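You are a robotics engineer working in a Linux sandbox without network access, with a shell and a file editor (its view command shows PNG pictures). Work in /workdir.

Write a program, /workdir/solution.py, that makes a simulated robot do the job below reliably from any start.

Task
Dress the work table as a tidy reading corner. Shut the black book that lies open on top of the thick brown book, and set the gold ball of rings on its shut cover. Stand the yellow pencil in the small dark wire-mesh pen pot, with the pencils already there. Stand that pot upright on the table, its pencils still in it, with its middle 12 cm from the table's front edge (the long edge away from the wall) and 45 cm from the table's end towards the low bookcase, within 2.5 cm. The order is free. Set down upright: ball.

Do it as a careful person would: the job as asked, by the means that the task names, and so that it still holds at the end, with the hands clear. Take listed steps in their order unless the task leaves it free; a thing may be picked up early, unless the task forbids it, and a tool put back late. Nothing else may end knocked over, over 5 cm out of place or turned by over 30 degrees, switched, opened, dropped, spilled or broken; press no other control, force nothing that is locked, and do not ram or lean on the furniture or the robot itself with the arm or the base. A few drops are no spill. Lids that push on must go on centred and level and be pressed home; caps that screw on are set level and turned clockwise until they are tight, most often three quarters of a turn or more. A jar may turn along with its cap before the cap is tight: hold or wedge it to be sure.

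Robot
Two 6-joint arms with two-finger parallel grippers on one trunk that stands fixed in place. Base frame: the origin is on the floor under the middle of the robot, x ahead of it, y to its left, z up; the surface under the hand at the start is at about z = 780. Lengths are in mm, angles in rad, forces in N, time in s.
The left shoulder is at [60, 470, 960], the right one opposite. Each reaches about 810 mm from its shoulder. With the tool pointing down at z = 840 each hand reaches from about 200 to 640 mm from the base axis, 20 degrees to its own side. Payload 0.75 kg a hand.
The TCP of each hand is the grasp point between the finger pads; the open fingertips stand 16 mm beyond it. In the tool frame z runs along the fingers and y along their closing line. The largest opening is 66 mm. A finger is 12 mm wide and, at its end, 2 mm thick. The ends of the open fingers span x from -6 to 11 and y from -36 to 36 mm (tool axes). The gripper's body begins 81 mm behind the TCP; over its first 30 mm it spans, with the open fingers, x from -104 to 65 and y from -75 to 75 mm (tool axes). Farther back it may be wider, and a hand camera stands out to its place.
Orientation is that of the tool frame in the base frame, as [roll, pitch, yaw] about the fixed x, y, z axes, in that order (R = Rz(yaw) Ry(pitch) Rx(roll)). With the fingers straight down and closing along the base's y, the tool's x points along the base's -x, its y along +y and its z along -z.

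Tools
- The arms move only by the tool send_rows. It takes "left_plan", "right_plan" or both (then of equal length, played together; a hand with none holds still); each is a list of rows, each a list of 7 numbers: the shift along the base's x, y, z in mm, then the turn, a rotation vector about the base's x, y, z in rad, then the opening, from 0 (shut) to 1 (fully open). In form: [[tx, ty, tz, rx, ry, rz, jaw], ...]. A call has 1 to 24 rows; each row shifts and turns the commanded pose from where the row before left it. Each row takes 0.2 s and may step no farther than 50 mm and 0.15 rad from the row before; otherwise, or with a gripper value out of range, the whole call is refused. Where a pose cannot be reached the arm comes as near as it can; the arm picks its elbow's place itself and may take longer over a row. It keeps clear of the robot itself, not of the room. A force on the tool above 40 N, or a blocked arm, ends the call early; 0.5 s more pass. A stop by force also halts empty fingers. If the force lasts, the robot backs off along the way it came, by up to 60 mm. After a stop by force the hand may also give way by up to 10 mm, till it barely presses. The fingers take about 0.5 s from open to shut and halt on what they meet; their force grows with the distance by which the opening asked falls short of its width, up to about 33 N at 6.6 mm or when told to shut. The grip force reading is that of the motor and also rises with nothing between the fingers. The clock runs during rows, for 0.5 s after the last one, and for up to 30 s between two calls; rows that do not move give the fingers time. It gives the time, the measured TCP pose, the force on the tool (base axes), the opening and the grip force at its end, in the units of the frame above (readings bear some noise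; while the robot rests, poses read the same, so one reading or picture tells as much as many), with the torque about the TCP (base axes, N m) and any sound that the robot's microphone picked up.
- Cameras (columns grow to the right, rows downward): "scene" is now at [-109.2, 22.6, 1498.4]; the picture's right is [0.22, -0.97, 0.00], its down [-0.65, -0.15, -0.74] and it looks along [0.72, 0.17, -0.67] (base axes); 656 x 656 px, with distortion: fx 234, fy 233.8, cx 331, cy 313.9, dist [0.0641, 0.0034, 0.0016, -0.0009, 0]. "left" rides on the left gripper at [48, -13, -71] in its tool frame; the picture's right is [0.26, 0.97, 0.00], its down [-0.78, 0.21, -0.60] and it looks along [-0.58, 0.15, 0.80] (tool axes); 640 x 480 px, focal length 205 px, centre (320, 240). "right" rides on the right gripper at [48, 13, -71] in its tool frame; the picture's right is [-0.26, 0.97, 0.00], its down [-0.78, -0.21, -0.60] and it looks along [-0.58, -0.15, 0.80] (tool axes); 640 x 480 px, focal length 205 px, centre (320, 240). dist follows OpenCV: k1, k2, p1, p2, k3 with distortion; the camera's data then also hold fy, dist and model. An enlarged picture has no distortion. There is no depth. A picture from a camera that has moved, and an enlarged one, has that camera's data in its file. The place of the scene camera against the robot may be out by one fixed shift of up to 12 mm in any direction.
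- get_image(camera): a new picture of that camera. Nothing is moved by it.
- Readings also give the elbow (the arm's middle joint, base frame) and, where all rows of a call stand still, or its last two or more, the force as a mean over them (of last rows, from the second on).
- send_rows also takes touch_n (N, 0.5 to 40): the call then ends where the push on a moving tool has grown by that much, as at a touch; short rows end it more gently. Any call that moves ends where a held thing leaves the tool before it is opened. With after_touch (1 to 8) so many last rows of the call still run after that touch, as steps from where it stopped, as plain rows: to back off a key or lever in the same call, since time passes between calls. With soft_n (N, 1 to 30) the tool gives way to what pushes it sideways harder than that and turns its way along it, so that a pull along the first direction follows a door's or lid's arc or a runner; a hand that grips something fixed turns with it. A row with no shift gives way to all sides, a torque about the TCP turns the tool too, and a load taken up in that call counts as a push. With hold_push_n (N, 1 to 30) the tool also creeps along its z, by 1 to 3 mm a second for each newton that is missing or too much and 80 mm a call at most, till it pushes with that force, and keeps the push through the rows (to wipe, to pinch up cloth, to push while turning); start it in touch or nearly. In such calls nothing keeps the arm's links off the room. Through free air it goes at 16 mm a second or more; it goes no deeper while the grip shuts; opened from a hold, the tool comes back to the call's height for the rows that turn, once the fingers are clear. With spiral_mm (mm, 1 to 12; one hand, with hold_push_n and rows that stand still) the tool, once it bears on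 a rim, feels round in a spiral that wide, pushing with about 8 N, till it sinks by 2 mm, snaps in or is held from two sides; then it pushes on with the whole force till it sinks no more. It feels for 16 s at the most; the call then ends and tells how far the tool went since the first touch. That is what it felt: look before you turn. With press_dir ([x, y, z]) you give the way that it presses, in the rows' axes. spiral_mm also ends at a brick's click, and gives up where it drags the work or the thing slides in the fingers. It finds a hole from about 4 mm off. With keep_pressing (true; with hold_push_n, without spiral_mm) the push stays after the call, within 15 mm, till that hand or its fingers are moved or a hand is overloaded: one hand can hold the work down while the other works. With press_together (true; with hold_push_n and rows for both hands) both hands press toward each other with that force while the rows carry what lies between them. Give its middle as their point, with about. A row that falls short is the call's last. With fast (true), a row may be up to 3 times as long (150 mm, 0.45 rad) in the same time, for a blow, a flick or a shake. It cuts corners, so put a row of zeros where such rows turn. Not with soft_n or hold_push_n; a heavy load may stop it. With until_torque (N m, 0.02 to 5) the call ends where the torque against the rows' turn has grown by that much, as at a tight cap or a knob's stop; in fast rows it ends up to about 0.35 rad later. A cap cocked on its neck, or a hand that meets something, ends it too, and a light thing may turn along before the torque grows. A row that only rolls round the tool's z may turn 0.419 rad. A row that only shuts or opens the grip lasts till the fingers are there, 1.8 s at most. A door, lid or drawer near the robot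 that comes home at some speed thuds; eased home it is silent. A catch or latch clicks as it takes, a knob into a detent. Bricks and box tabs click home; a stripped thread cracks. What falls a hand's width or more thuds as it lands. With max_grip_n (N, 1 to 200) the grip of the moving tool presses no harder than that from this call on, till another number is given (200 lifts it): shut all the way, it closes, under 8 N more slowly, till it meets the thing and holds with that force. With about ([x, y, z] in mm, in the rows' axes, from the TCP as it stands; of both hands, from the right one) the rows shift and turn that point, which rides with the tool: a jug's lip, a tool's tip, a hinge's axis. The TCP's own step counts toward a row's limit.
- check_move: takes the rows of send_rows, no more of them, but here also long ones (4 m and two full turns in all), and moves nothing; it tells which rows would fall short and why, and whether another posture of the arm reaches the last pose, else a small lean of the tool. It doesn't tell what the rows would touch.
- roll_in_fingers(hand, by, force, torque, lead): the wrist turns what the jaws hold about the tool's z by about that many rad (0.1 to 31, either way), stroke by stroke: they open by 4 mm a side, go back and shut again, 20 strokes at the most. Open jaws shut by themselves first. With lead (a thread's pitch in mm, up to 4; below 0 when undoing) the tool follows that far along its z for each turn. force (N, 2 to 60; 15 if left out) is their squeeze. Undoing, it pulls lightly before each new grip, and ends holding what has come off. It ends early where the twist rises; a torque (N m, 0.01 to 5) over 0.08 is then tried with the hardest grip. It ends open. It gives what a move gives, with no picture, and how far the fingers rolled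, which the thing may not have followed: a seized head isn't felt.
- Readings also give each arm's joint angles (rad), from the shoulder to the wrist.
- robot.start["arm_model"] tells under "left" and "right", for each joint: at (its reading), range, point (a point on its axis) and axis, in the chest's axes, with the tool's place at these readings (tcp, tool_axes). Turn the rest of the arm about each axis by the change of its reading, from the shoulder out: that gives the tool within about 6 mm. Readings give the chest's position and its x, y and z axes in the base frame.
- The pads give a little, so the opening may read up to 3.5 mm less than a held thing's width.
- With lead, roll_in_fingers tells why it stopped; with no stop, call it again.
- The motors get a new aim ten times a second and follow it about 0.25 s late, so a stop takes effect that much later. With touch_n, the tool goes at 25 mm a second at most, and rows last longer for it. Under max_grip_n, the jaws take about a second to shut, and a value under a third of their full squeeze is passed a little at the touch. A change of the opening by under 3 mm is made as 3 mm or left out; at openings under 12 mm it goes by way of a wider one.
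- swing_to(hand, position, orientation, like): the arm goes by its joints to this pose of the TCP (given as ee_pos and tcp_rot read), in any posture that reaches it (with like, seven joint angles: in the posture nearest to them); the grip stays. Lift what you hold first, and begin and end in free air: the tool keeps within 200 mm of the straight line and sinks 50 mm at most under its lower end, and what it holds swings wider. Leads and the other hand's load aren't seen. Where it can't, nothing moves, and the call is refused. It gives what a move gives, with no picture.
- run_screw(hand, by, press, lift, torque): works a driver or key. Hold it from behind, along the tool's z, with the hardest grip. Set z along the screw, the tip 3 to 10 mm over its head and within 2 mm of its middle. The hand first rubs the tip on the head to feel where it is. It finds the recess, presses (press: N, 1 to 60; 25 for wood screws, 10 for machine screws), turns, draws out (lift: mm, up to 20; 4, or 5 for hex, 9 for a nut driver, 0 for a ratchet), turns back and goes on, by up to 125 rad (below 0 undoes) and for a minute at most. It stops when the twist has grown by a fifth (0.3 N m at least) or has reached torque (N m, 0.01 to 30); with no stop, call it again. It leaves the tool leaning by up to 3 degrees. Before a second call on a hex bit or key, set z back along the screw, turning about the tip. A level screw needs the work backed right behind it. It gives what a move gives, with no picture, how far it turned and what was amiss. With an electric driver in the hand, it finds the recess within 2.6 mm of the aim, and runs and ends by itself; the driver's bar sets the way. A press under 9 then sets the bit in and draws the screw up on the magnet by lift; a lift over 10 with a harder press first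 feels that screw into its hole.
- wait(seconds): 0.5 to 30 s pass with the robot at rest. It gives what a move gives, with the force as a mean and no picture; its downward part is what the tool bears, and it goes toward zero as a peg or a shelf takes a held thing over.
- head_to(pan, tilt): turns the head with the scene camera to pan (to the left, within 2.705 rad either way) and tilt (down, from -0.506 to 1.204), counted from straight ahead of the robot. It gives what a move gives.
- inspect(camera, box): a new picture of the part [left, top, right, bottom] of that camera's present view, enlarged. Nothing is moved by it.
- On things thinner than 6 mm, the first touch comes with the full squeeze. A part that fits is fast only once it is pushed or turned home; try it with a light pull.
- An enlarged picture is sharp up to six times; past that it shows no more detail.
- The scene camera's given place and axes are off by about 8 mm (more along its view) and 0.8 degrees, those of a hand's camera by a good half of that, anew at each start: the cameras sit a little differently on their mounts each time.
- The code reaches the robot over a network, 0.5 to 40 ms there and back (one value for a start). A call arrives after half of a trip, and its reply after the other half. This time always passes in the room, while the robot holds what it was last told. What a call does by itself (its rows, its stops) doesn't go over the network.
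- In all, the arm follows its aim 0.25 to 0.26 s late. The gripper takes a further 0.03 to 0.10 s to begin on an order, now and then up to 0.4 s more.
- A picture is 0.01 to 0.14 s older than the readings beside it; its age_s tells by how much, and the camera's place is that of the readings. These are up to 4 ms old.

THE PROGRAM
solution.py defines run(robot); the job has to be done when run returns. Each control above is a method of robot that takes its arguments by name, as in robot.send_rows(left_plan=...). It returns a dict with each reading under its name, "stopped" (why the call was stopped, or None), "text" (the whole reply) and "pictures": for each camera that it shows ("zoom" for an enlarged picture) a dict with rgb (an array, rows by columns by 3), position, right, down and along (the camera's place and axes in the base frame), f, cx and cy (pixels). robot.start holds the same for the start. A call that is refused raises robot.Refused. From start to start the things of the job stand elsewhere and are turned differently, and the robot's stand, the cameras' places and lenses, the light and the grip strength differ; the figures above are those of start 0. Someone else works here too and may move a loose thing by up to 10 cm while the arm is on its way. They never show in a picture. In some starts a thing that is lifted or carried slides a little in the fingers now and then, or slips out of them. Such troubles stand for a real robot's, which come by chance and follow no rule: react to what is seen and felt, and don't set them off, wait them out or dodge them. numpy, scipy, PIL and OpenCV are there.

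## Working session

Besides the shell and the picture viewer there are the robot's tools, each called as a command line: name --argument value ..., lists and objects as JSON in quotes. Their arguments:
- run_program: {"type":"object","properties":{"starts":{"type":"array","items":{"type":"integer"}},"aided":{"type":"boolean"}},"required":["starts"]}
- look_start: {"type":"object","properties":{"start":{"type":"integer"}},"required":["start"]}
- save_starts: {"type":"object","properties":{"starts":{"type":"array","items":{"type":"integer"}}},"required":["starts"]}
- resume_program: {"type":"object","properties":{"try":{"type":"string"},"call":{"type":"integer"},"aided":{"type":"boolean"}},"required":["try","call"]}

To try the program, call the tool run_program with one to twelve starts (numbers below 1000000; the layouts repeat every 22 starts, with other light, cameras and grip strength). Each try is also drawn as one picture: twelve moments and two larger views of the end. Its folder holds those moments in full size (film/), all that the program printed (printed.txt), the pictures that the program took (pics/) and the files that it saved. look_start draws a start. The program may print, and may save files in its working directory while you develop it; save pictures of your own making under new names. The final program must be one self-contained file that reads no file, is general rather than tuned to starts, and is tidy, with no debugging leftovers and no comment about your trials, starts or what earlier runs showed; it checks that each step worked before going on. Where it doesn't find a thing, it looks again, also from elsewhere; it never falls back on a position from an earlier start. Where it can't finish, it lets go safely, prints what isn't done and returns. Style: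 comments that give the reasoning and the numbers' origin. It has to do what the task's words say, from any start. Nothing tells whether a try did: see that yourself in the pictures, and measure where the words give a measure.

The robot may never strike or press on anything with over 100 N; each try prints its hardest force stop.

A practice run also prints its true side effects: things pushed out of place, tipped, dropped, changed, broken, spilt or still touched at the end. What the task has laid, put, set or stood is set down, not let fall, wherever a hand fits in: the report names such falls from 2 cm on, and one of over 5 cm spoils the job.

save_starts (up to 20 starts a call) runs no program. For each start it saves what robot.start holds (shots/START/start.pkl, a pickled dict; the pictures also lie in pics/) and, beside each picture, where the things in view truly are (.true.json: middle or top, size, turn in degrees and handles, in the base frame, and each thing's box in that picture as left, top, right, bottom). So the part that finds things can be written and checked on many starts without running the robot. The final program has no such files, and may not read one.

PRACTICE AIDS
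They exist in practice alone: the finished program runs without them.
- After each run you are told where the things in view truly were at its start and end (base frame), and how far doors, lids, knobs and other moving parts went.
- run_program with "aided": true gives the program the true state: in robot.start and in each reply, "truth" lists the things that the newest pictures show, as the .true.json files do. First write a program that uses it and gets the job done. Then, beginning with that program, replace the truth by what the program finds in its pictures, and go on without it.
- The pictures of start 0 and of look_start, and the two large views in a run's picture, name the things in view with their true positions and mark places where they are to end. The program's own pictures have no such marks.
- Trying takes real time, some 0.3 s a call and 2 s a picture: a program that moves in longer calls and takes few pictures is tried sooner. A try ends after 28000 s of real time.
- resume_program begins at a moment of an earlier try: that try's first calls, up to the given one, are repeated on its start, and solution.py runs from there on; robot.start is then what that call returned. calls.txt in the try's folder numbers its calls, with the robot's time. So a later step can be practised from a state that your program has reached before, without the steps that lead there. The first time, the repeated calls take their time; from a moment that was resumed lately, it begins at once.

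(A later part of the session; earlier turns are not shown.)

View /workdir/pics/r0.png

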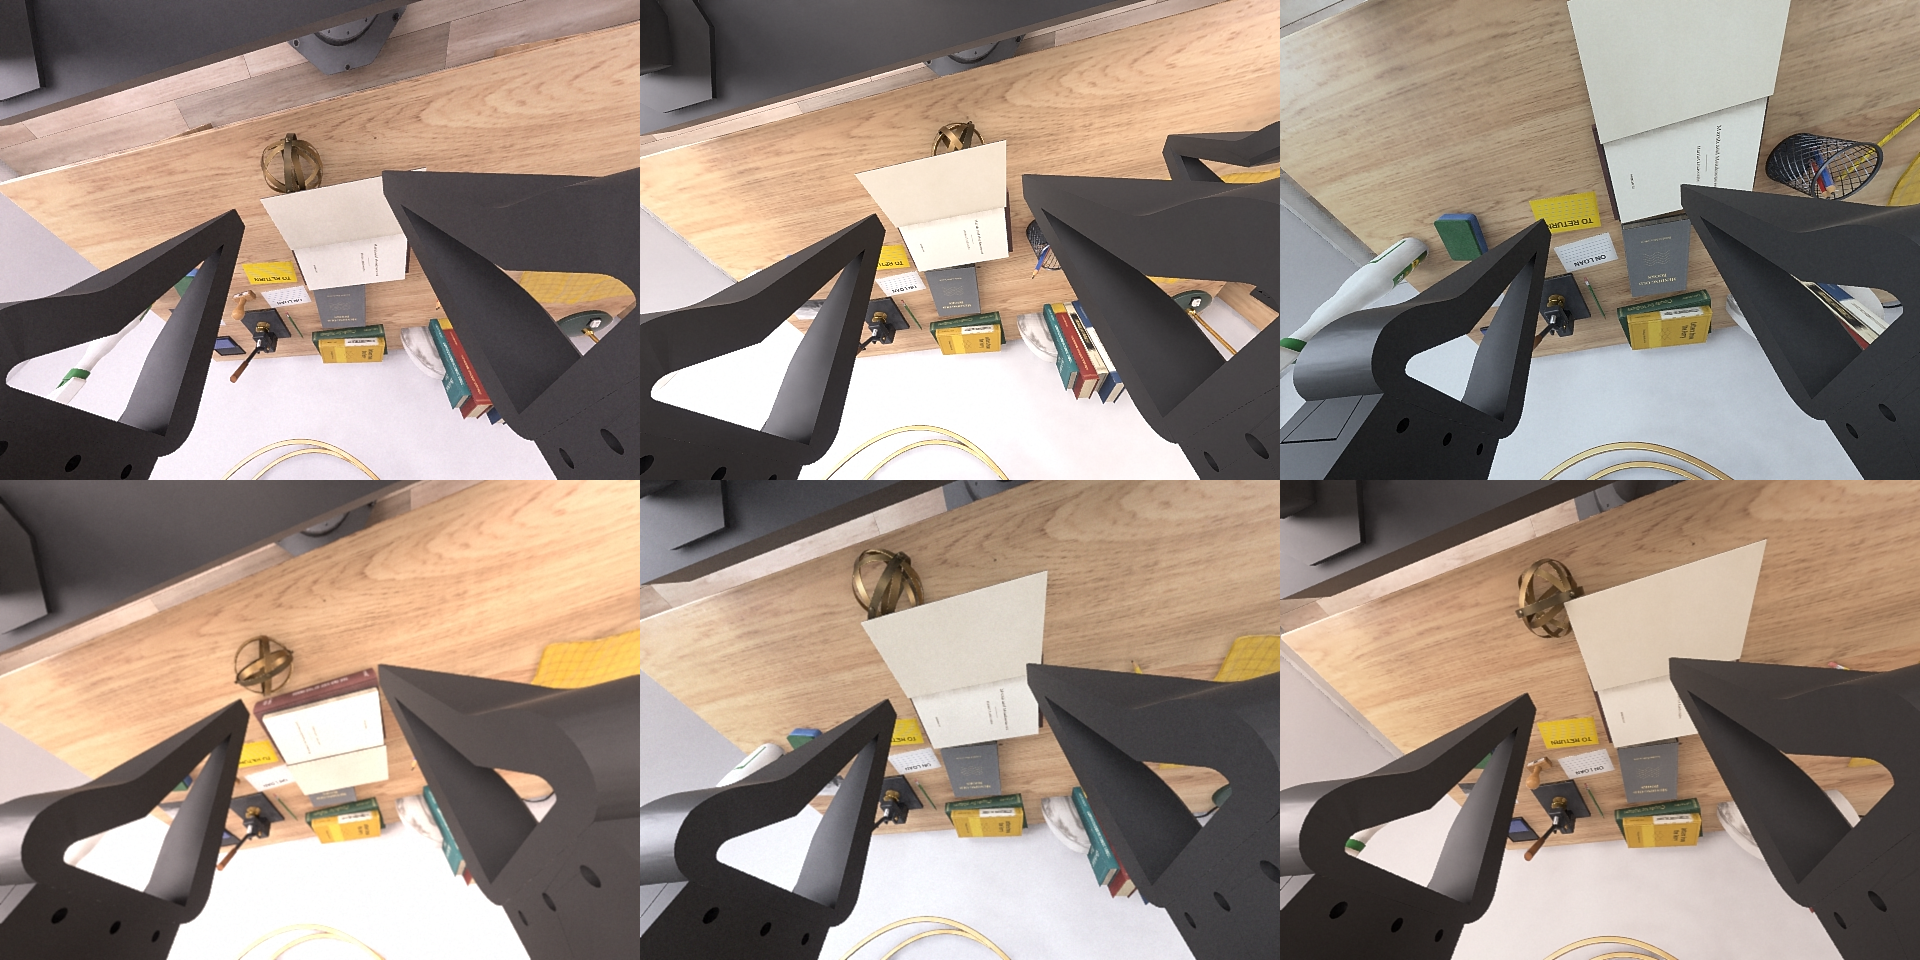

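View /workdir/pics/s0.png

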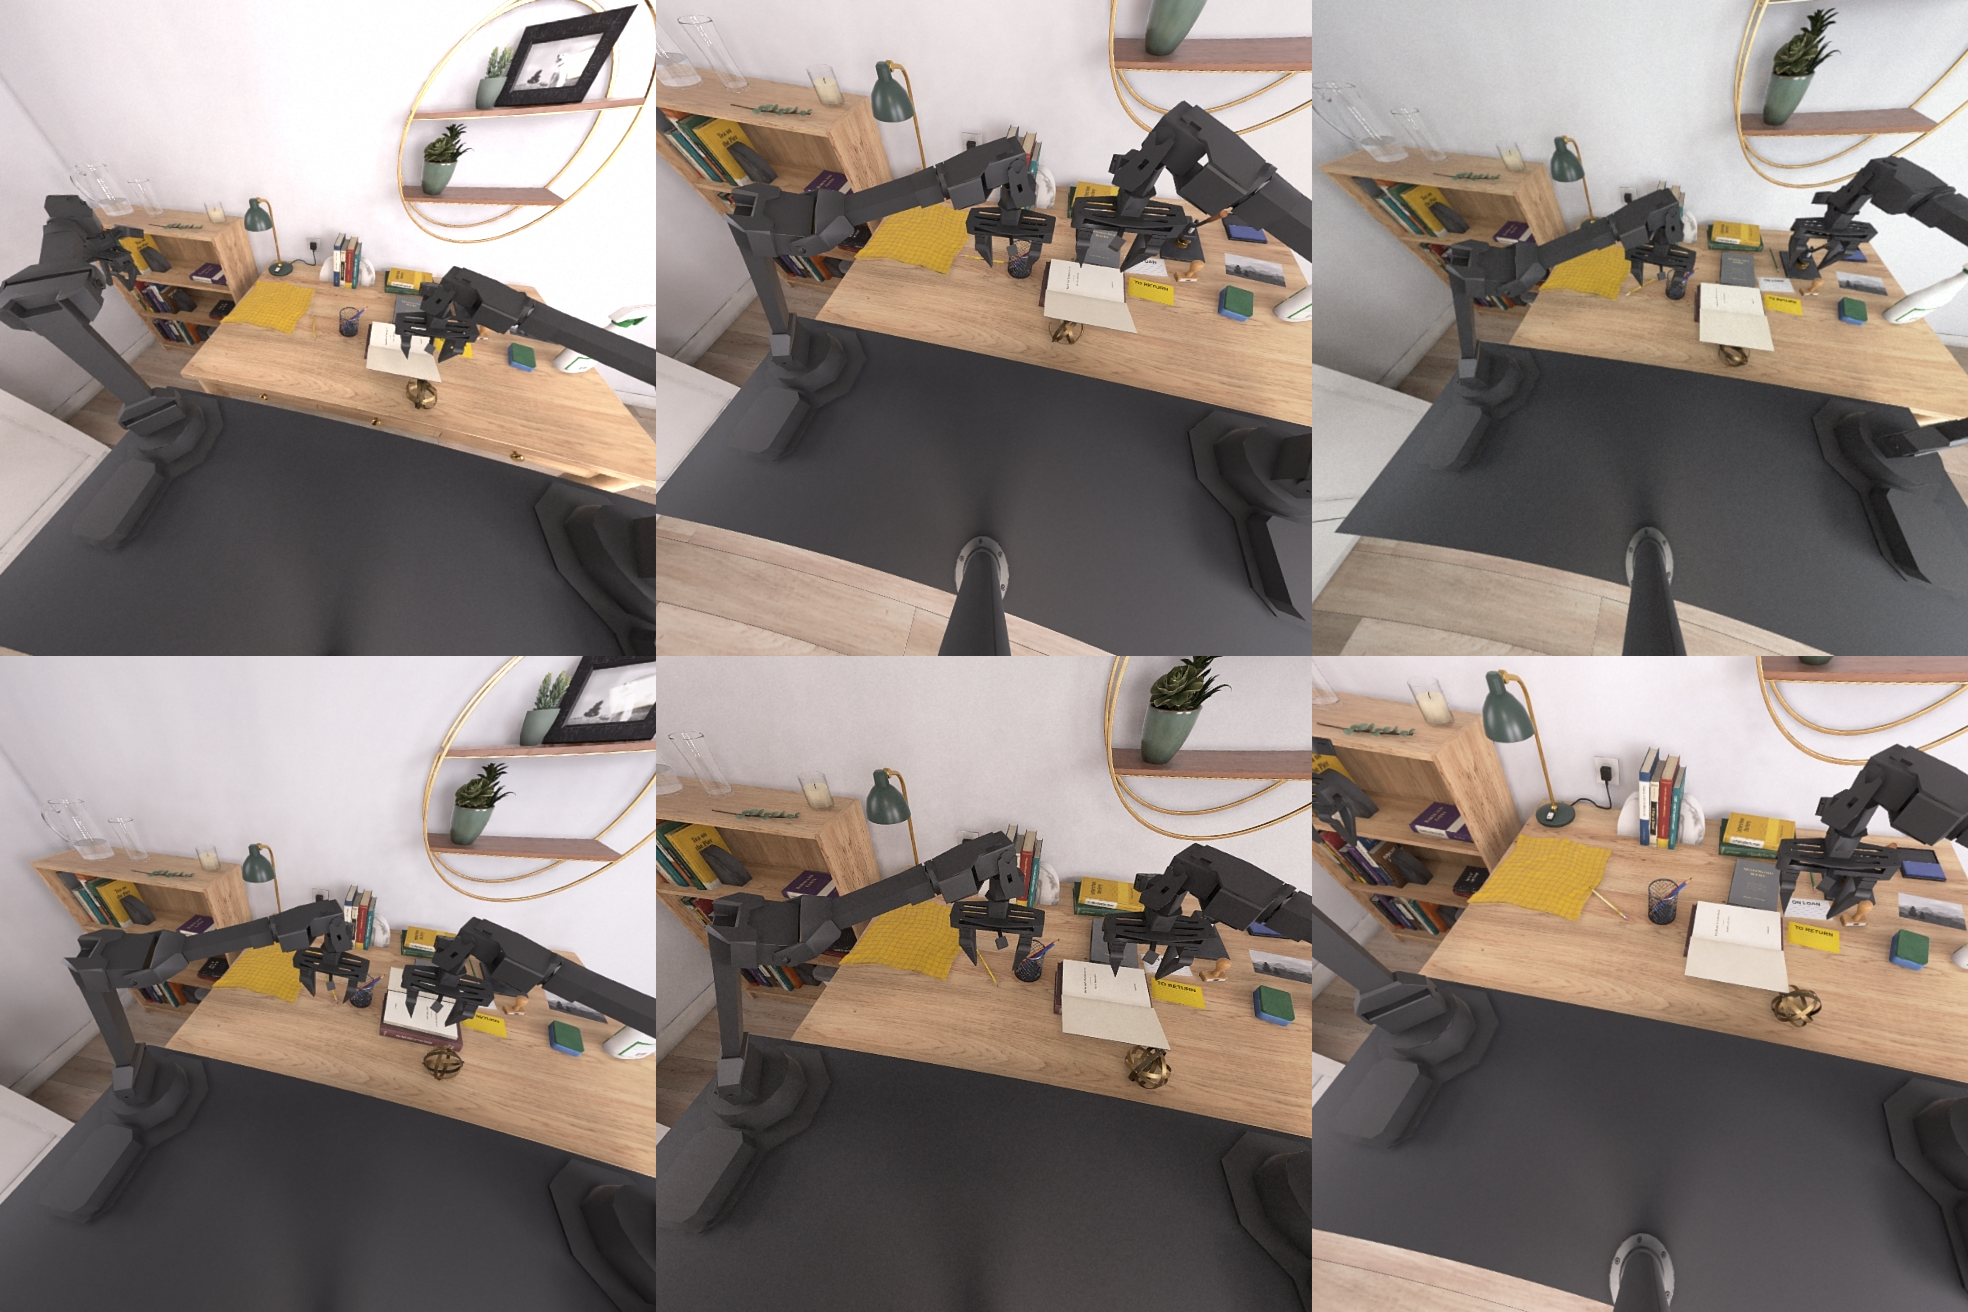

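```bash
cd /workdir; python3 - <<'E'
import cv2,numpy as np,json
tiles=[]
for s in range(22):
    im=cv2.imread(f'/workdir/shots/{s}/pics/000_scene.png')
    T=json.load(open(f'/workdir/shots/{s}/pics/000_scene.true.json'))['things']
    b=np.array([t['box'] for t in T if 'box' in t])
    cx=(b[:,0].min()+b[:,2].max())//2; cy=(b[:,1].min()+b[:,3].max())//2
    c=cv2.getRectSubPix(im,(240,180),(float(cx),float(cy)))
    c=cv2.resize(c,(480,360),interpolation=cv2.INTER_CUBIC)
    cv2.putText(c,str(s),(5,25),0,0.9,(0,0,255),2)
    tiles.append(c)
tiles+= [np.zeros_like(c)]*2
for g in range(2):
    cv2.imwrite(f'pics/s{g}.png',np.vstack([np.hstack(tiles[g*12+r*4:g*12+r*4+4]) for r in range(3)]))
E
```

```text
(no output)
```

View /workdir/pics/s0.png

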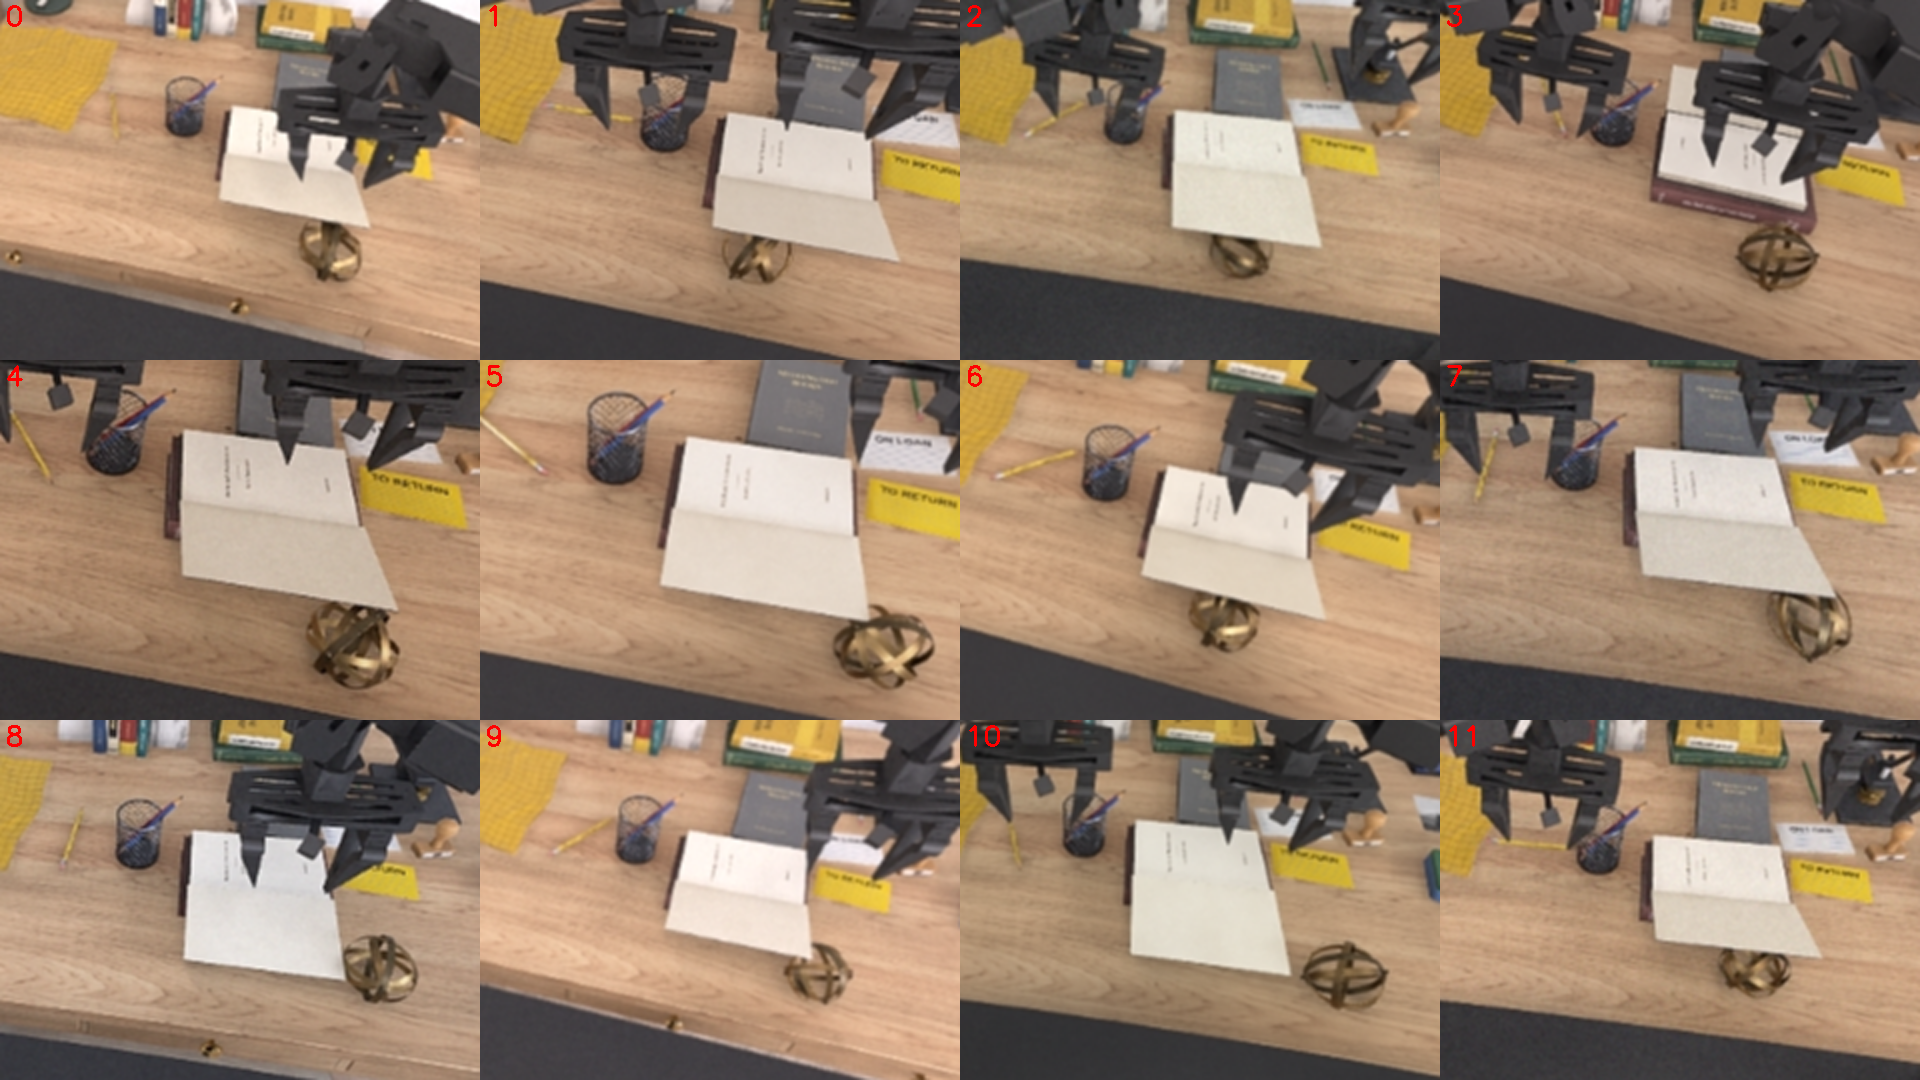

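View /workdir/pics/s1.png

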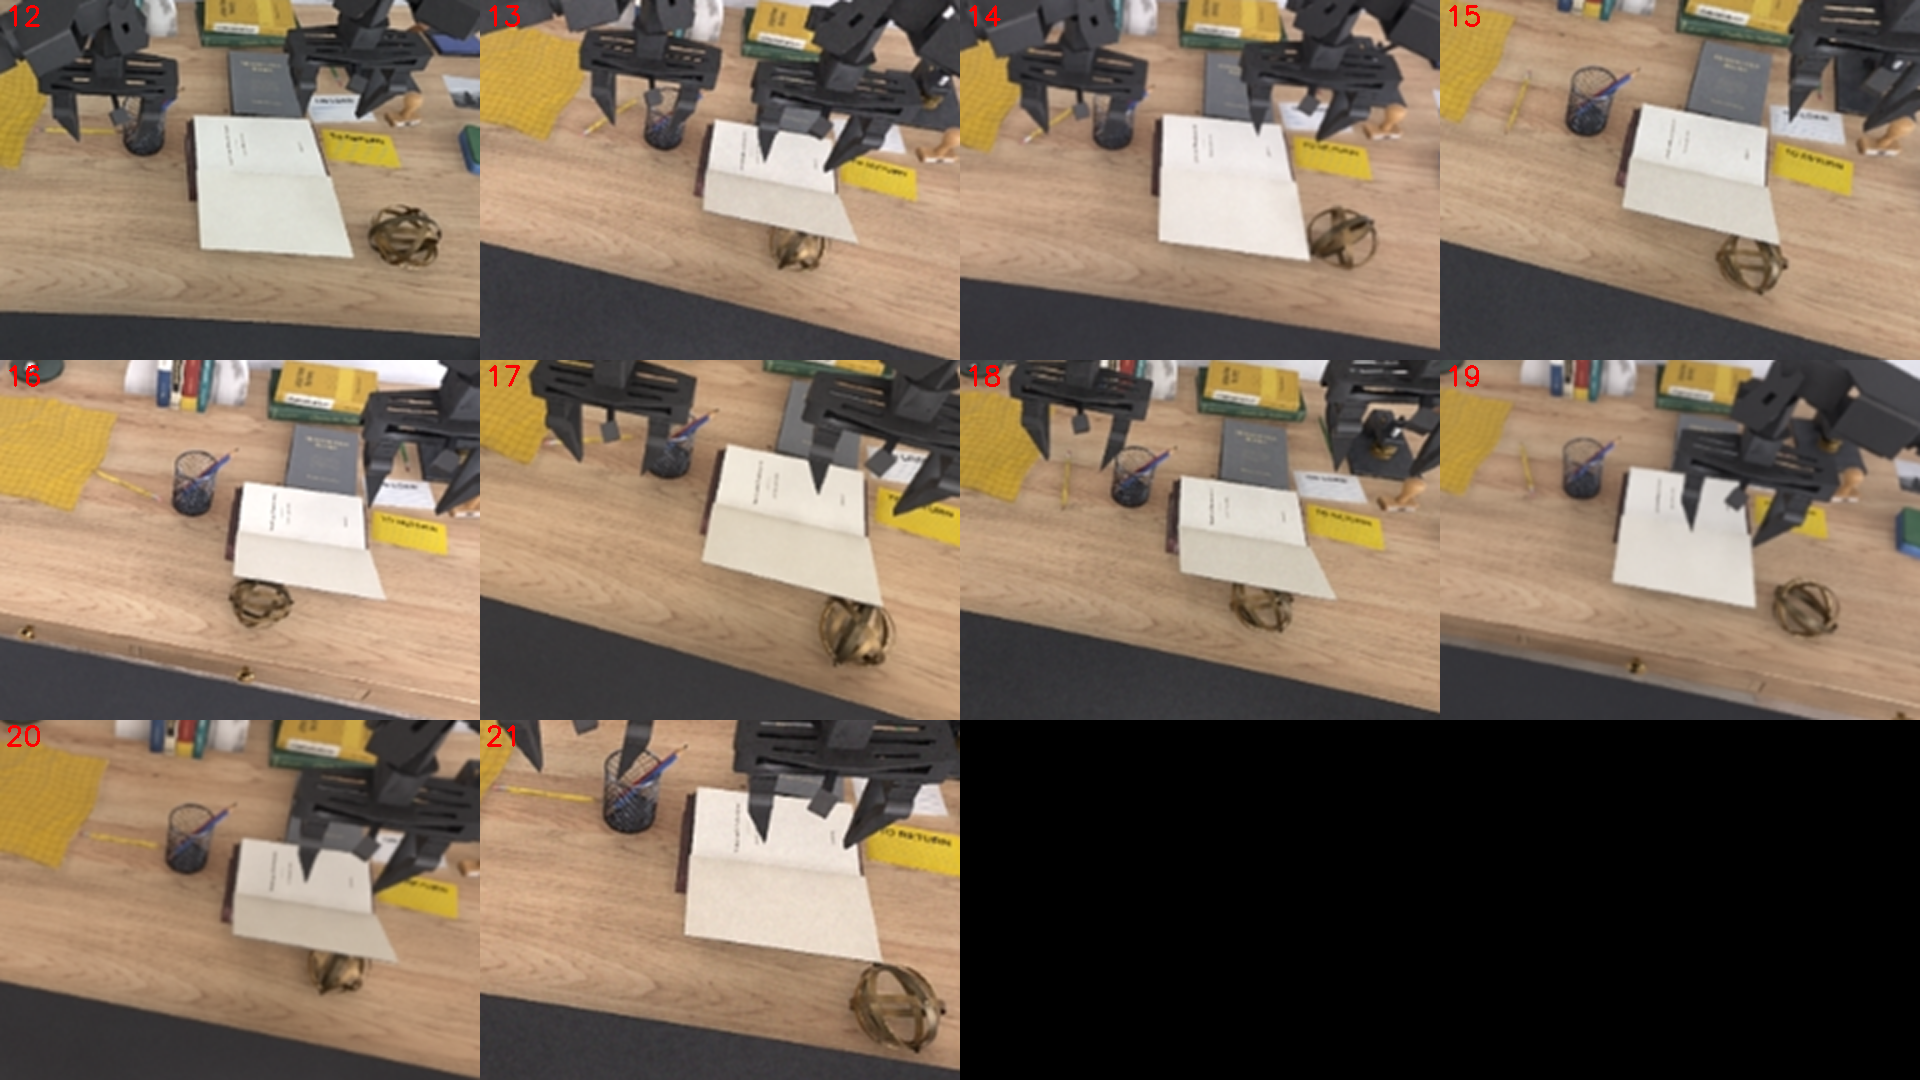

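```bash
cd /workdir; cat > solution.py <<'E'
import numpy as np, cv2, pickle, time
from scipy.spatial.transform import Rotation as Rot
def pose(r,h): return np.array(r[h+'_ee_pos']), Rot.from_euler('xyz',r[h+'_tcp_rot']).as_matrix()
def proj(p,X):
    d=np.array(X)-p['position']; z=d@p['along']; x=d@p['right']/z; y=d@p['down']/z
    if 'dist' in p:
        k=p['dist']; r2=x*x+y*y; s=1+k[0]*r2+k[1]*r2*r2; x*=s;y*=s
    return p['f']*x+p['cx'],p['f']*y+p['cy']
def run(robot):
    st=robot.start
    print(st.keys())
    T={t['name']:t for t in st['truth']}
    ball=np.array(T['ring ball ornament']['centre'])
    r=robot.send_rows(right_plan=[[0,-30,5,0,0,0,1]]*10,left_plan=[[0,0,0,0,0,0,1]]*10)
    print(r['text']); print(r.keys(), r['pictures'].keys())
    r=robot.get_image(camera='scene'); print(r['text']); print(r.keys())
    p=r['pictures']['scene']
    u,v=proj(p,ball)
    r=robot.inspect(camera='scene',box=[int(u-30),int(v-30),int(u+30),int(v+30)])
    print(r['text'],{k:(v if k!='rgb' else v.shape) for k,v in r['pictures']['zoom'].items()})
    r=robot.inspect(camera='scene',box=[int(u-170),int(v-150),int(u+70),int(v+40)])
    print(r['text'],{k:(v if k!='rgb' else v.shape) for k,v in r['pictures']['zoom'].items()})
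    r=robot.send_rows(right_plan=[[0,0,0,0,0,0,1]]*2); print(r['text'])
    r=robot.send_rows(right_plan=[[0,0,0,0,0,0,1]]*2); print(r['text'])
    D=np.diag([-1.,1,-1])
    for off,yaw in [([-30,0,130],0),([0,-30,110],1.57),([-30,-70,110],0.8),([30,-50,110],2.6)]:
        P,R=pose(r,'right')
        Rt=Rot.from_euler('z',yaw).as_matrix()@D
        dv=Rot.from_matrix(Rt@R.T).as_rotvec(); dp=ball+off-P
        n=int(max(np.linalg.norm(dp)/30,np.linalg.norm(dv)/0.12))+1
        rows=[list(dp/n)+list(dv/n)+[1]]*n
        print(robot.check_move(right_plan=rows)['text'])
        r=robot.send_rows(right_plan=rows); print(ball+off,r['text'])
        g=robot.get_image(camera='right'); p=g['pictures']['right']
        b=[t for t in g['truth'] if t['name']=='ring ball ornament']
        u,v=proj(p,ball); print(u,v,b)
        if b:
            b=b[0]['box']; u=(b[0]+b[2])/2; v=(b[1]+b[3])/2
        z=robot.inspect(camera='right',box=[int(max(0,u-80)),int(max(0,v-80)),int(u+80),int(v+80)])
        print(z['text'],{k:(v if k!='rgb' else v.shape) for k,v in z['pictures']['zoom'].items()})
E
```

```text
(no output)
```

run_program --starts '[10]' --aided true

```text
start 10: the program crashed; ended at 7 s after 9 calls; force stops 0; side effects: none; picture: runs/003_start10/film.png
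truly, at the start (base frame, mm): pencil middle [528.0, 190.0, 784.0], turned -160.0 degrees; pen pot middle [530.0, 50.0, 829.0], turned -90.0 degrees; cover of marsh and meadowsweet middle [347.0, -152.0, 834.0], turned to 185.0 degrees (shut 0.0, open 185.0); ring ball ornament middle [292.0, -332.0, 828.0], turned -54.0 degrees; book middle [479.0, -151.0, 825.0], turned -90.0 degrees; work table top top [616.0, -100.0, 780.0], turned -90.0 degrees; pages of marsh and meadowsweet middle [477.0, -151.0, 833.0], turned to -0.0 degrees (shut 0.0, open 180.0); inner swivel ring middle [292.0, -332.0, 828.0], turned to -0.0 degrees (shut 0.0, open 360.0); middle swivel ring middle [292.0, -332.0, 828.0], turned to -0.0 degrees (shut 0.0, open 360.0); outer swivel ring middle [292.0, -332.0, 828.0], turned to -0.0 degrees (shut 0.0, open 360.0); cover of the far side of the moor middle [474.0, -150.0, 819.0], turned to -0.0 degrees (shut 0.0, open 185.0); pages of the far side of the moor middle [468.0, -150.0, 809.0], turned to -0.0 degrees (shut 0.0, open 180.0); book middle [470.0, -150.0, 790.0], turned -90.0 degrees; pencil middle [520.0, 34.0, 857.0], turned -91.0 degrees; pencil middle [533.0, 33.0, 856.0], turned -99.0 degrees; loan card middle [530.0, -360.0, 781.0], turned -96.0 degrees
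truly, at the end (base frame, mm): pencil middle [528.0, 190.0, 784.0], turned -160.0 degrees; pen pot middle [530.0, 50.0, 829.0], turned -90.0 degrees; cover of marsh and meadowsweet middle [347.0, -152.0, 834.0], turned to 185.0 degrees (shut 0.0, open 185.0); ring ball ornament middle [292.0, -332.0, 828.0], turned -54.0 degrees; book middle [479.0, -151.0, 825.0], turned -90.0 degrees; work table top top [616.0, -100.0, 780.0], turned -90.0 degrees; inner swivel ring middle [292.0, -332.0, 828.0], turned to -0.0 degrees (shut 0.0, open 360.0); middle swivel ring middle [292.0, -332.0, 828.0], turned to -0.0 degrees (shut 0.0, open 360.0); outer swivel ring middle [292.0, -332.0, 828.0], turned to -0.0 degrees (shut 0.0, open 360.0); pages of marsh and meadowsweet middle [477.0, -151.0, 833.0], turned to -0.0 degrees (shut 0.0, open 180.0); cover of the far side of the moor middle [474.0, -150.0, 819.0], turned to -0.0 degrees (shut 0.0, open 185.0); pages of the far side of the moor middle [468.0, -150.0, 809.0], turned to -0.0 degrees (shut 0.0, open 180.0); book middle [470.0, -150.0, 790.0], turned -90.0 degrees; loan card middle [530.0, -360.0, 781.0], turned -96.0 degrees; pencil middle [520.0, 34.0, 857.0], turned -91.0 degrees; pencil middle [533.0, 33.0, 856.0], turned -99.0 degrees
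truly, parts that move: cover of marsh and meadowsweet turns from 0 (shut) to 185 (open) degrees: 185 at the start, 185 to 185 on the way, 185 at the end; pages of marsh and meadowsweet turns from 0 (shut) to 180 (open) degrees: -0 at the start, -0 to -0 on the way, -0 at the end; inner swivel ring turns from 0 (shut) to 360 (open) degrees: -0 at the start, -0 to -0 on the way, -0 at the end; middle swivel ring turns from 0 (shut) to 360 (open) degrees: -0 at the start, -0 to -0 on the way, -0 at the end; outer swivel ring turns from 0 (shut) to 360 (open) degrees: -0 at the start, -0 to -0 on the way, -0 at the end; cover of the far side of the moor turns from 0 (shut) to 185 (open) degrees: -0 at the start, -0 to -0 on the way, -0 at the end; pages of the far side of the moor turns from 0 (shut) to 180 (open) degrees: -0 at the start, -0 to -0 on the way, -0 at the end
]
right_elbow: [23.0, -470.0, 1263.9]
right joints allow a turn about the tool's z of: [2.967, -2.967]
chest position: [0.1, -0.0, 960.0]
chest axes: [[1.0, 0.0, 0.0], [0.0, 1.0, 0.0], [0.0, 0.0, 1.0]]
head pan, tilt: [0.15, 0.742]
time: 4.5
left_ee_pos: [277.2, 86.8, 1110.1]
left_tcp_rot: [3.13, -0.005, 3.14]
left_force: [-5.5, 9.2, -8.0]
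left_mean force: [-4.87, 9.84, -7.99]
left_wrist_torque: [-0.31, -0.05, -0.02]
left_gripper_width: 66.0
left_grip_force: 0.0
left_joint angles: [1.056, 0.339, 0.0, 0.939, -0.002, 1.876, 1.052]
left_elbow: [137.0, 333.9, 1223.2]
right_ee_pos: [312.0, -469.9, 1120.9]
right_tcp_rot: [3.138, -0.024, -3.138]
right_force: [1.3, 2.5, -7.9]
right_mean force: [0.45, 1.57, -8.42]
right_wrist_torque: [0.04, -0.42, -0.03]
right_gripper_width: 66.0
right_grip_force: 0.0
right_joint angles: [-0.002, -0.318, 0.0, 1.696, 0.003, 1.789, -0.005]
right_elbow: [23.0, -470.0, 1263.9]
right joints allow a turn about the tool's z of: [2.967, -2.967]
chest position: [0.1, -0.0, 960.0]
chest axes: [[1.0, 0.0, 0.0], [0.0, 1.0, 0.0], [0.0, 0.0, 1.0]]
head pan, tilt: [0.15, 0.742]
every row is in reach
[ 262. -332.  958.] time: 6.6
left_ee_pos: [277.2, 86.7, 1110.3]
left_tcp_rot: [3.131, -0.004, 3.14]
left_force: [-3.5, 7.2, -5.2]
left_wrist_torque: [-0.27, -0.03, -0.04]
left_gripper_width: 66.0
left_grip_force: 0.1
left_joint angles: [1.056, 0.339, 0.0, 0.937, -0.002, 1.878, 1.052]
left_elbow: [137.0, 333.9, 1223.2]
right_ee_pos: [260.7, -335.7, 968.3]
right_tcp_rot: [3.14, 0.021, 3.138]
right_force: [2.0, 0.2, 7.5]
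right_wrist_torque: [-0.15, 0.37, 0.02]
right_gripper_width: 66.0
right_grip_force: 0.1
right_joint angles: [0.597, -0.349, 0.0, 2.241, -0.01, 1.234, 0.604]
right_elbow: [20.8, -496.1, 1262.0]
right joints allow a turn about the tool's z of: [2.443, -3.665]
chest position: [0.1, -0.0, 960.0]
chest axes: [[1.0, 0.0, 0.0], [0.0, 1.0, 0.0], [0.0, 0.0, 1.0]]
head pan, tilt: [0.15, 0.742]
330.0764273284143 178.61918340756074 [{'name': 'ring ball ornament', 'centre': [292.0, -332.0, 828.0], 'size': [90.0, 63.0, 97.0], 'yaw': -54.0, 'tilt': 0, 'foot_top_z': [780.0, 877.0]}]
Traceback (most recent call last):
  File "solution.py", line 38, in run
    b=b[0]['box']; u=(b[0]+b[2])/2; v=(b[1]+b[3])/2
      ~~~~^^^^^^^
KeyError: 'box'
```

```bash
cd /workdir; python3 - <<'E'
s=open('solution.py').read()
s=s.replace("""        if b:
            b=b[0]['box']; u=(b[0]+b[2])/2; v=(b[1]+b[3])/2
""","")
s=s.replace("print(r['text'])","pass").replace("print(ball+off,r['text'])","print(ball+off,r['right_ee_pos'],r['right_tcp_rot'],r['right_force'])")
s=s.replace("[([-30,0,130],0),([0,-30,110],1.57),([-30,-70,110],0.8),([30,-50,110],2.6)]","[([-10,0,100],0),([0,-10,90],1.57),([-30,-70,90],0.8),([30,-30,90],2.2)]").replace("u-80","u-90").replace("v-80","v-90").replace("u+80","u+90").replace("v+80","v+90")
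open('solution.py','w').write(s)
E
```

```text
(no output)
```

run_program --starts '[10]' --aided true

```text
start 10: the program ran to its end; ended at 15 s after 22 calls; force stops 0; side effects: none; picture: runs/004_start10/film.png
truly, at the start (base frame, mm): pencil middle [528.0, 190.0, 784.0], turned -160.0 degrees; pen pot middle [530.0, 50.0, 829.0], turned -90.0 degrees; cover of marsh and meadowsweet middle [347.0, -152.0, 834.0], turned to 185.0 degrees (shut 0.0, open 185.0); ring ball ornament middle [292.0, -332.0, 828.0], turned -54.0 degrees; book middle [479.0, -151.0, 825.0], turned -90.0 degrees; work table top top [616.0, -100.0, 780.0], turned -90.0 degrees; pages of marsh and meadowsweet middle [477.0, -151.0, 833.0], turned to -0.0 degrees (shut 0.0, open 180.0); middle swivel ring middle [292.0, -332.0, 828.0], turned to -0.0 degrees (shut 0.0, open 360.0); outer swivel ring middle [292.0, -332.0, 828.0], turned to -0.0 degrees (shut 0.0, open 360.0); inner swivel ring middle [292.0, -332.0, 828.0], turned to -0.0 degrees (shut 0.0, open 360.0); cover of the far side of the moor middle [474.0, -150.0, 819.0], turned to -0.0 degrees (shut 0.0, open 185.0); pages of the far side of the moor middle [468.0, -150.0, 809.0], turned to -0.0 degrees (shut 0.0, open 180.0); book middle [470.0, -150.0, 790.0], turned -90.0 degrees; pencil middle [520.0, 34.0, 857.0], turned -91.0 degrees; pencil middle [533.0, 33.0, 856.0], turned -99.0 degrees; loan card middle [530.0, -360.0, 781.0], turned -96.0 degrees
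truly, at the end (base frame, mm): pencil middle [528.0, 190.0, 784.0], turned -160.0 degrees; pen pot middle [530.0, 50.0, 829.0], turned -90.0 degrees; cover of marsh and meadowsweet middle [347.0, -152.0, 834.0], turned to 185.0 degrees (shut 0.0, open 185.0); ring ball ornament middle [292.0, -332.0, 828.0], turned -54.0 degrees; book middle [479.0, -151.0, 825.0], turned -90.0 degrees; work table top top [616.0, -100.0, 780.0], turned -90.0 degrees; middle swivel ring middle [292.0, -332.0, 828.0], turned to -0.0 degrees (shut 0.0, open 360.0); outer swivel ring middle [292.0, -332.0, 828.0], turned to -0.0 degrees (shut 0.0, open 360.0); inner swivel ring middle [292.0, -332.0, 828.0], turned to -0.0 degrees (shut 0.0, open 360.0); loan card middle [530.0, -360.0, 781.0], turned -96.0 degrees; pages of marsh and meadowsweet middle [477.0, -151.0, 833.0], turned to -0.0 degrees (shut 0.0, open 180.0); cover of the far side of the moor middle [474.0, -150.0, 819.0], turned to -0.0 degrees (shut 0.0, open 185.0); pages of the far side of the moor middle [468.0, -150.0, 809.0], turned to -0.0 degrees (shut 0.0, open 180.0); book middle [470.0, -150.0, 790.0], turned -90.0 degrees; sponge middle [520.0, -575.0, 796.0]; rubber stamp middle [605.0, -465.0, 819.0], turned -78.0 degrees
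truly, parts that move: cover of marsh and meadowsweet turns from 0 (shut) to 185 (open) degrees: 185 at the start, 185 to 185 on the way, 185 at the end; pages of marsh and meadowsweet turns from 0 (shut) to 180 (open) degrees: -0 at the start, -0 to -0 on the way, -0 at the end; middle swivel ring turns from 0 (shut) to 360 (open) degrees: -0 at the start, -0 to -0 on the way, -0 at the end; outer swivel ring turns from 0 (shut) to 360 (open) degrees: -0 at the start, -0 to -0 on the way, -0 at the end; inner swivel ring turns from 0 (shut) to 360 (open) degrees: -0 at the start, -0 to -0 on the way, -0 at the end; cover of the far side of the moor turns from 0 (shut) to 185 (open) degrees: -0 at the start, -0 to -0 on the way, -0 at the end; pages of the far side of the moor turns from 0 (shut) to 180 (open) degrees: -0 at the start, -0 to -0 on the way, -0 at the end
, 'along': array([ 0.7288,  0.1097, -0.6759]), 'f': 695.2, 'cx': 76.5, 'cy': 226.0, 'age_s': 0.119, 'rgb': (656, 656, 3)}
every row is in reach
[ 282. -332.  928.] [280.8, -334.4, 939.2] [3.141, 0.023, 3.138] [2.3, 0.5, 7.3]
325.1072724053947 169.74846912121168 [{'name': 'ring ball ornament', 'centre': [292.0, -332.0, 828.0], 'size': [90.0, 63.0, 97.0], 'yaw': -54.0, 'tilt': 0, 'foot_top_z': [780.0, 877.0]}]
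2.67 times; it has an f, cx and cy of its own {'position': array([ 230.8, -321.2, 1007.6]), 'right': array([0.26  , 0.9656, 0.0062]), 'down': array([ 0.7612, -0.2089,  0.614 ]), 'along': array([ 0.5941, -0.1548, -0.7893]), 'f': 547.7, 'cx': 306.7, 'cy': 429.3, 'age_s': 0.118, 'rgb': (480, 640, 3)}
every row is in reach
[ 292. -342.  918.] [290.2, -340.2, 916.6] [3.142, -0.001, -1.574] [2.7, 2.8, 5.9]
320.09028701108724 178.56683561714055 [{'name': 'ring ball ornament', 'centre': [292.0, -332.0, 828.0], 'size': [90.0, 63.0, 97.0], 'yaw': -54.0, 'tilt': 0, 'foot_top_z': [780.0, 877.0]}]
2.67 times; it has an f, cx and cy of its own {'position': array([ 277.2, -387.5,  986.5]), 'right': array([-9.656e-01,  2.599e-01, -3.000e-04]), 'down': array([0.2085, 0.7754, 0.596 ]), 'along': array([ 0.1552,  0.5755, -0.8029]), 'f': 547.7, 'cx': 320.0, 'cy': 405.3, 'age_s': 0.115, 'rgb': (480, 640, 3)}
every row is in reach
[ 262. -402.  918.] [263.4, -400.2, 914.4] [3.14, -0.01, -2.328] [10.0, 5.6, -1.5]
366.1242455280792 235.78358908519346 [{'name': 'ring ball ornament', 'centre': [292.0, -332.0, 828.0], 'size': [90.0, 63.0, 97.0], 'yaw': -54.0, 'tilt': 0, 'foot_top_z': [780.0, 877.0]}]
2.67 times; it has an f, cx and cy of its own {'position': array([ 221.5, -425.5,  984.5]), 'right': array([-0.5241,  0.8517, -0.0011]), 'down': array([0.6883, 0.4243, 0.5885]), 'along': array([ 0.5017,  0.3076, -0.8085]), 'f': 547.7, 'cx': 197.3, 'cy': 253.3, 'age_s': 0.116, 'rgb': (480, 640, 3)}
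every row is in reach
[ 322. -362.  918.] [318.5, -365.9, 917.7] [3.133, 0.016, -0.963] [-10.6, -4.4, -4.6]
333.58034866271447 212.3014202327725 [{'name': 'ring ball ornament', 'centre': [292.0, -332.0, 828.0], 'size': [90.0, 63.0, 97.0], 'yaw': -54.0, 'tilt': 0, 'foot_top_z': [780.0, 877.0]}]
2.67 times; it has an f, cx and cy of its own {'position': array([ 336.1, -412.5,  986.9]), 'right': array([-0.9401, -0.3407,  0.0124]), 'down': array([-0.2638,  0.7497,  0.6068]), 'along': array([-0.216 ,  0.5673, -0.7947]), 'f': 547.7, 'cx': 285.3, 'cy': 314.7, 'age_s': 0.114, 'rgb': (480, 640, 3)}
```

```bash
cd /workdir; ls runs/004_start10/pics/*.png; python3 - <<'E'
import cv2,numpy as np,glob
f=sorted(glob.glob('/workdir/runs/004_start10/pics/*zoom.png'))
ims=[cv2.imread(x) for x in f]
a=[cv2.resize(ims[0],(480,480)),cv2.resize(ims[1],(480,480))]
a=[np.hstack([x,np.zeros((480,160,3),np.uint8)]) for x in a]
ims=a+ims[2:]
cv2.imwrite('pics/a.png',np.vstack([np.hstack(ims[:3]),np.hstack(ims[3:6])]))
E
```

```text
runs/004_start10/pics/000_left.png
runs/004_start10/pics/000_right.png
runs/004_start10/pics/000_scene.png
runs/004_start10/pics/002_scene.png
runs/004_start10/pics/003_zoom.png
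runs/004_start10/pics/004_zoom.png
runs/004_start10/pics/009_right.png
runs/004_start10/pics/010_zoom.png
runs/004_start10/pics/014_right.png
runs/004_start10/pics/015_zoom.png
runs/004_start10/pics/018_right.png
runs/004_start10/pics/019_zoom.png
runs/004_start10/pics/022_right.png
runs/004_start10/pics/023_zoom.png
```

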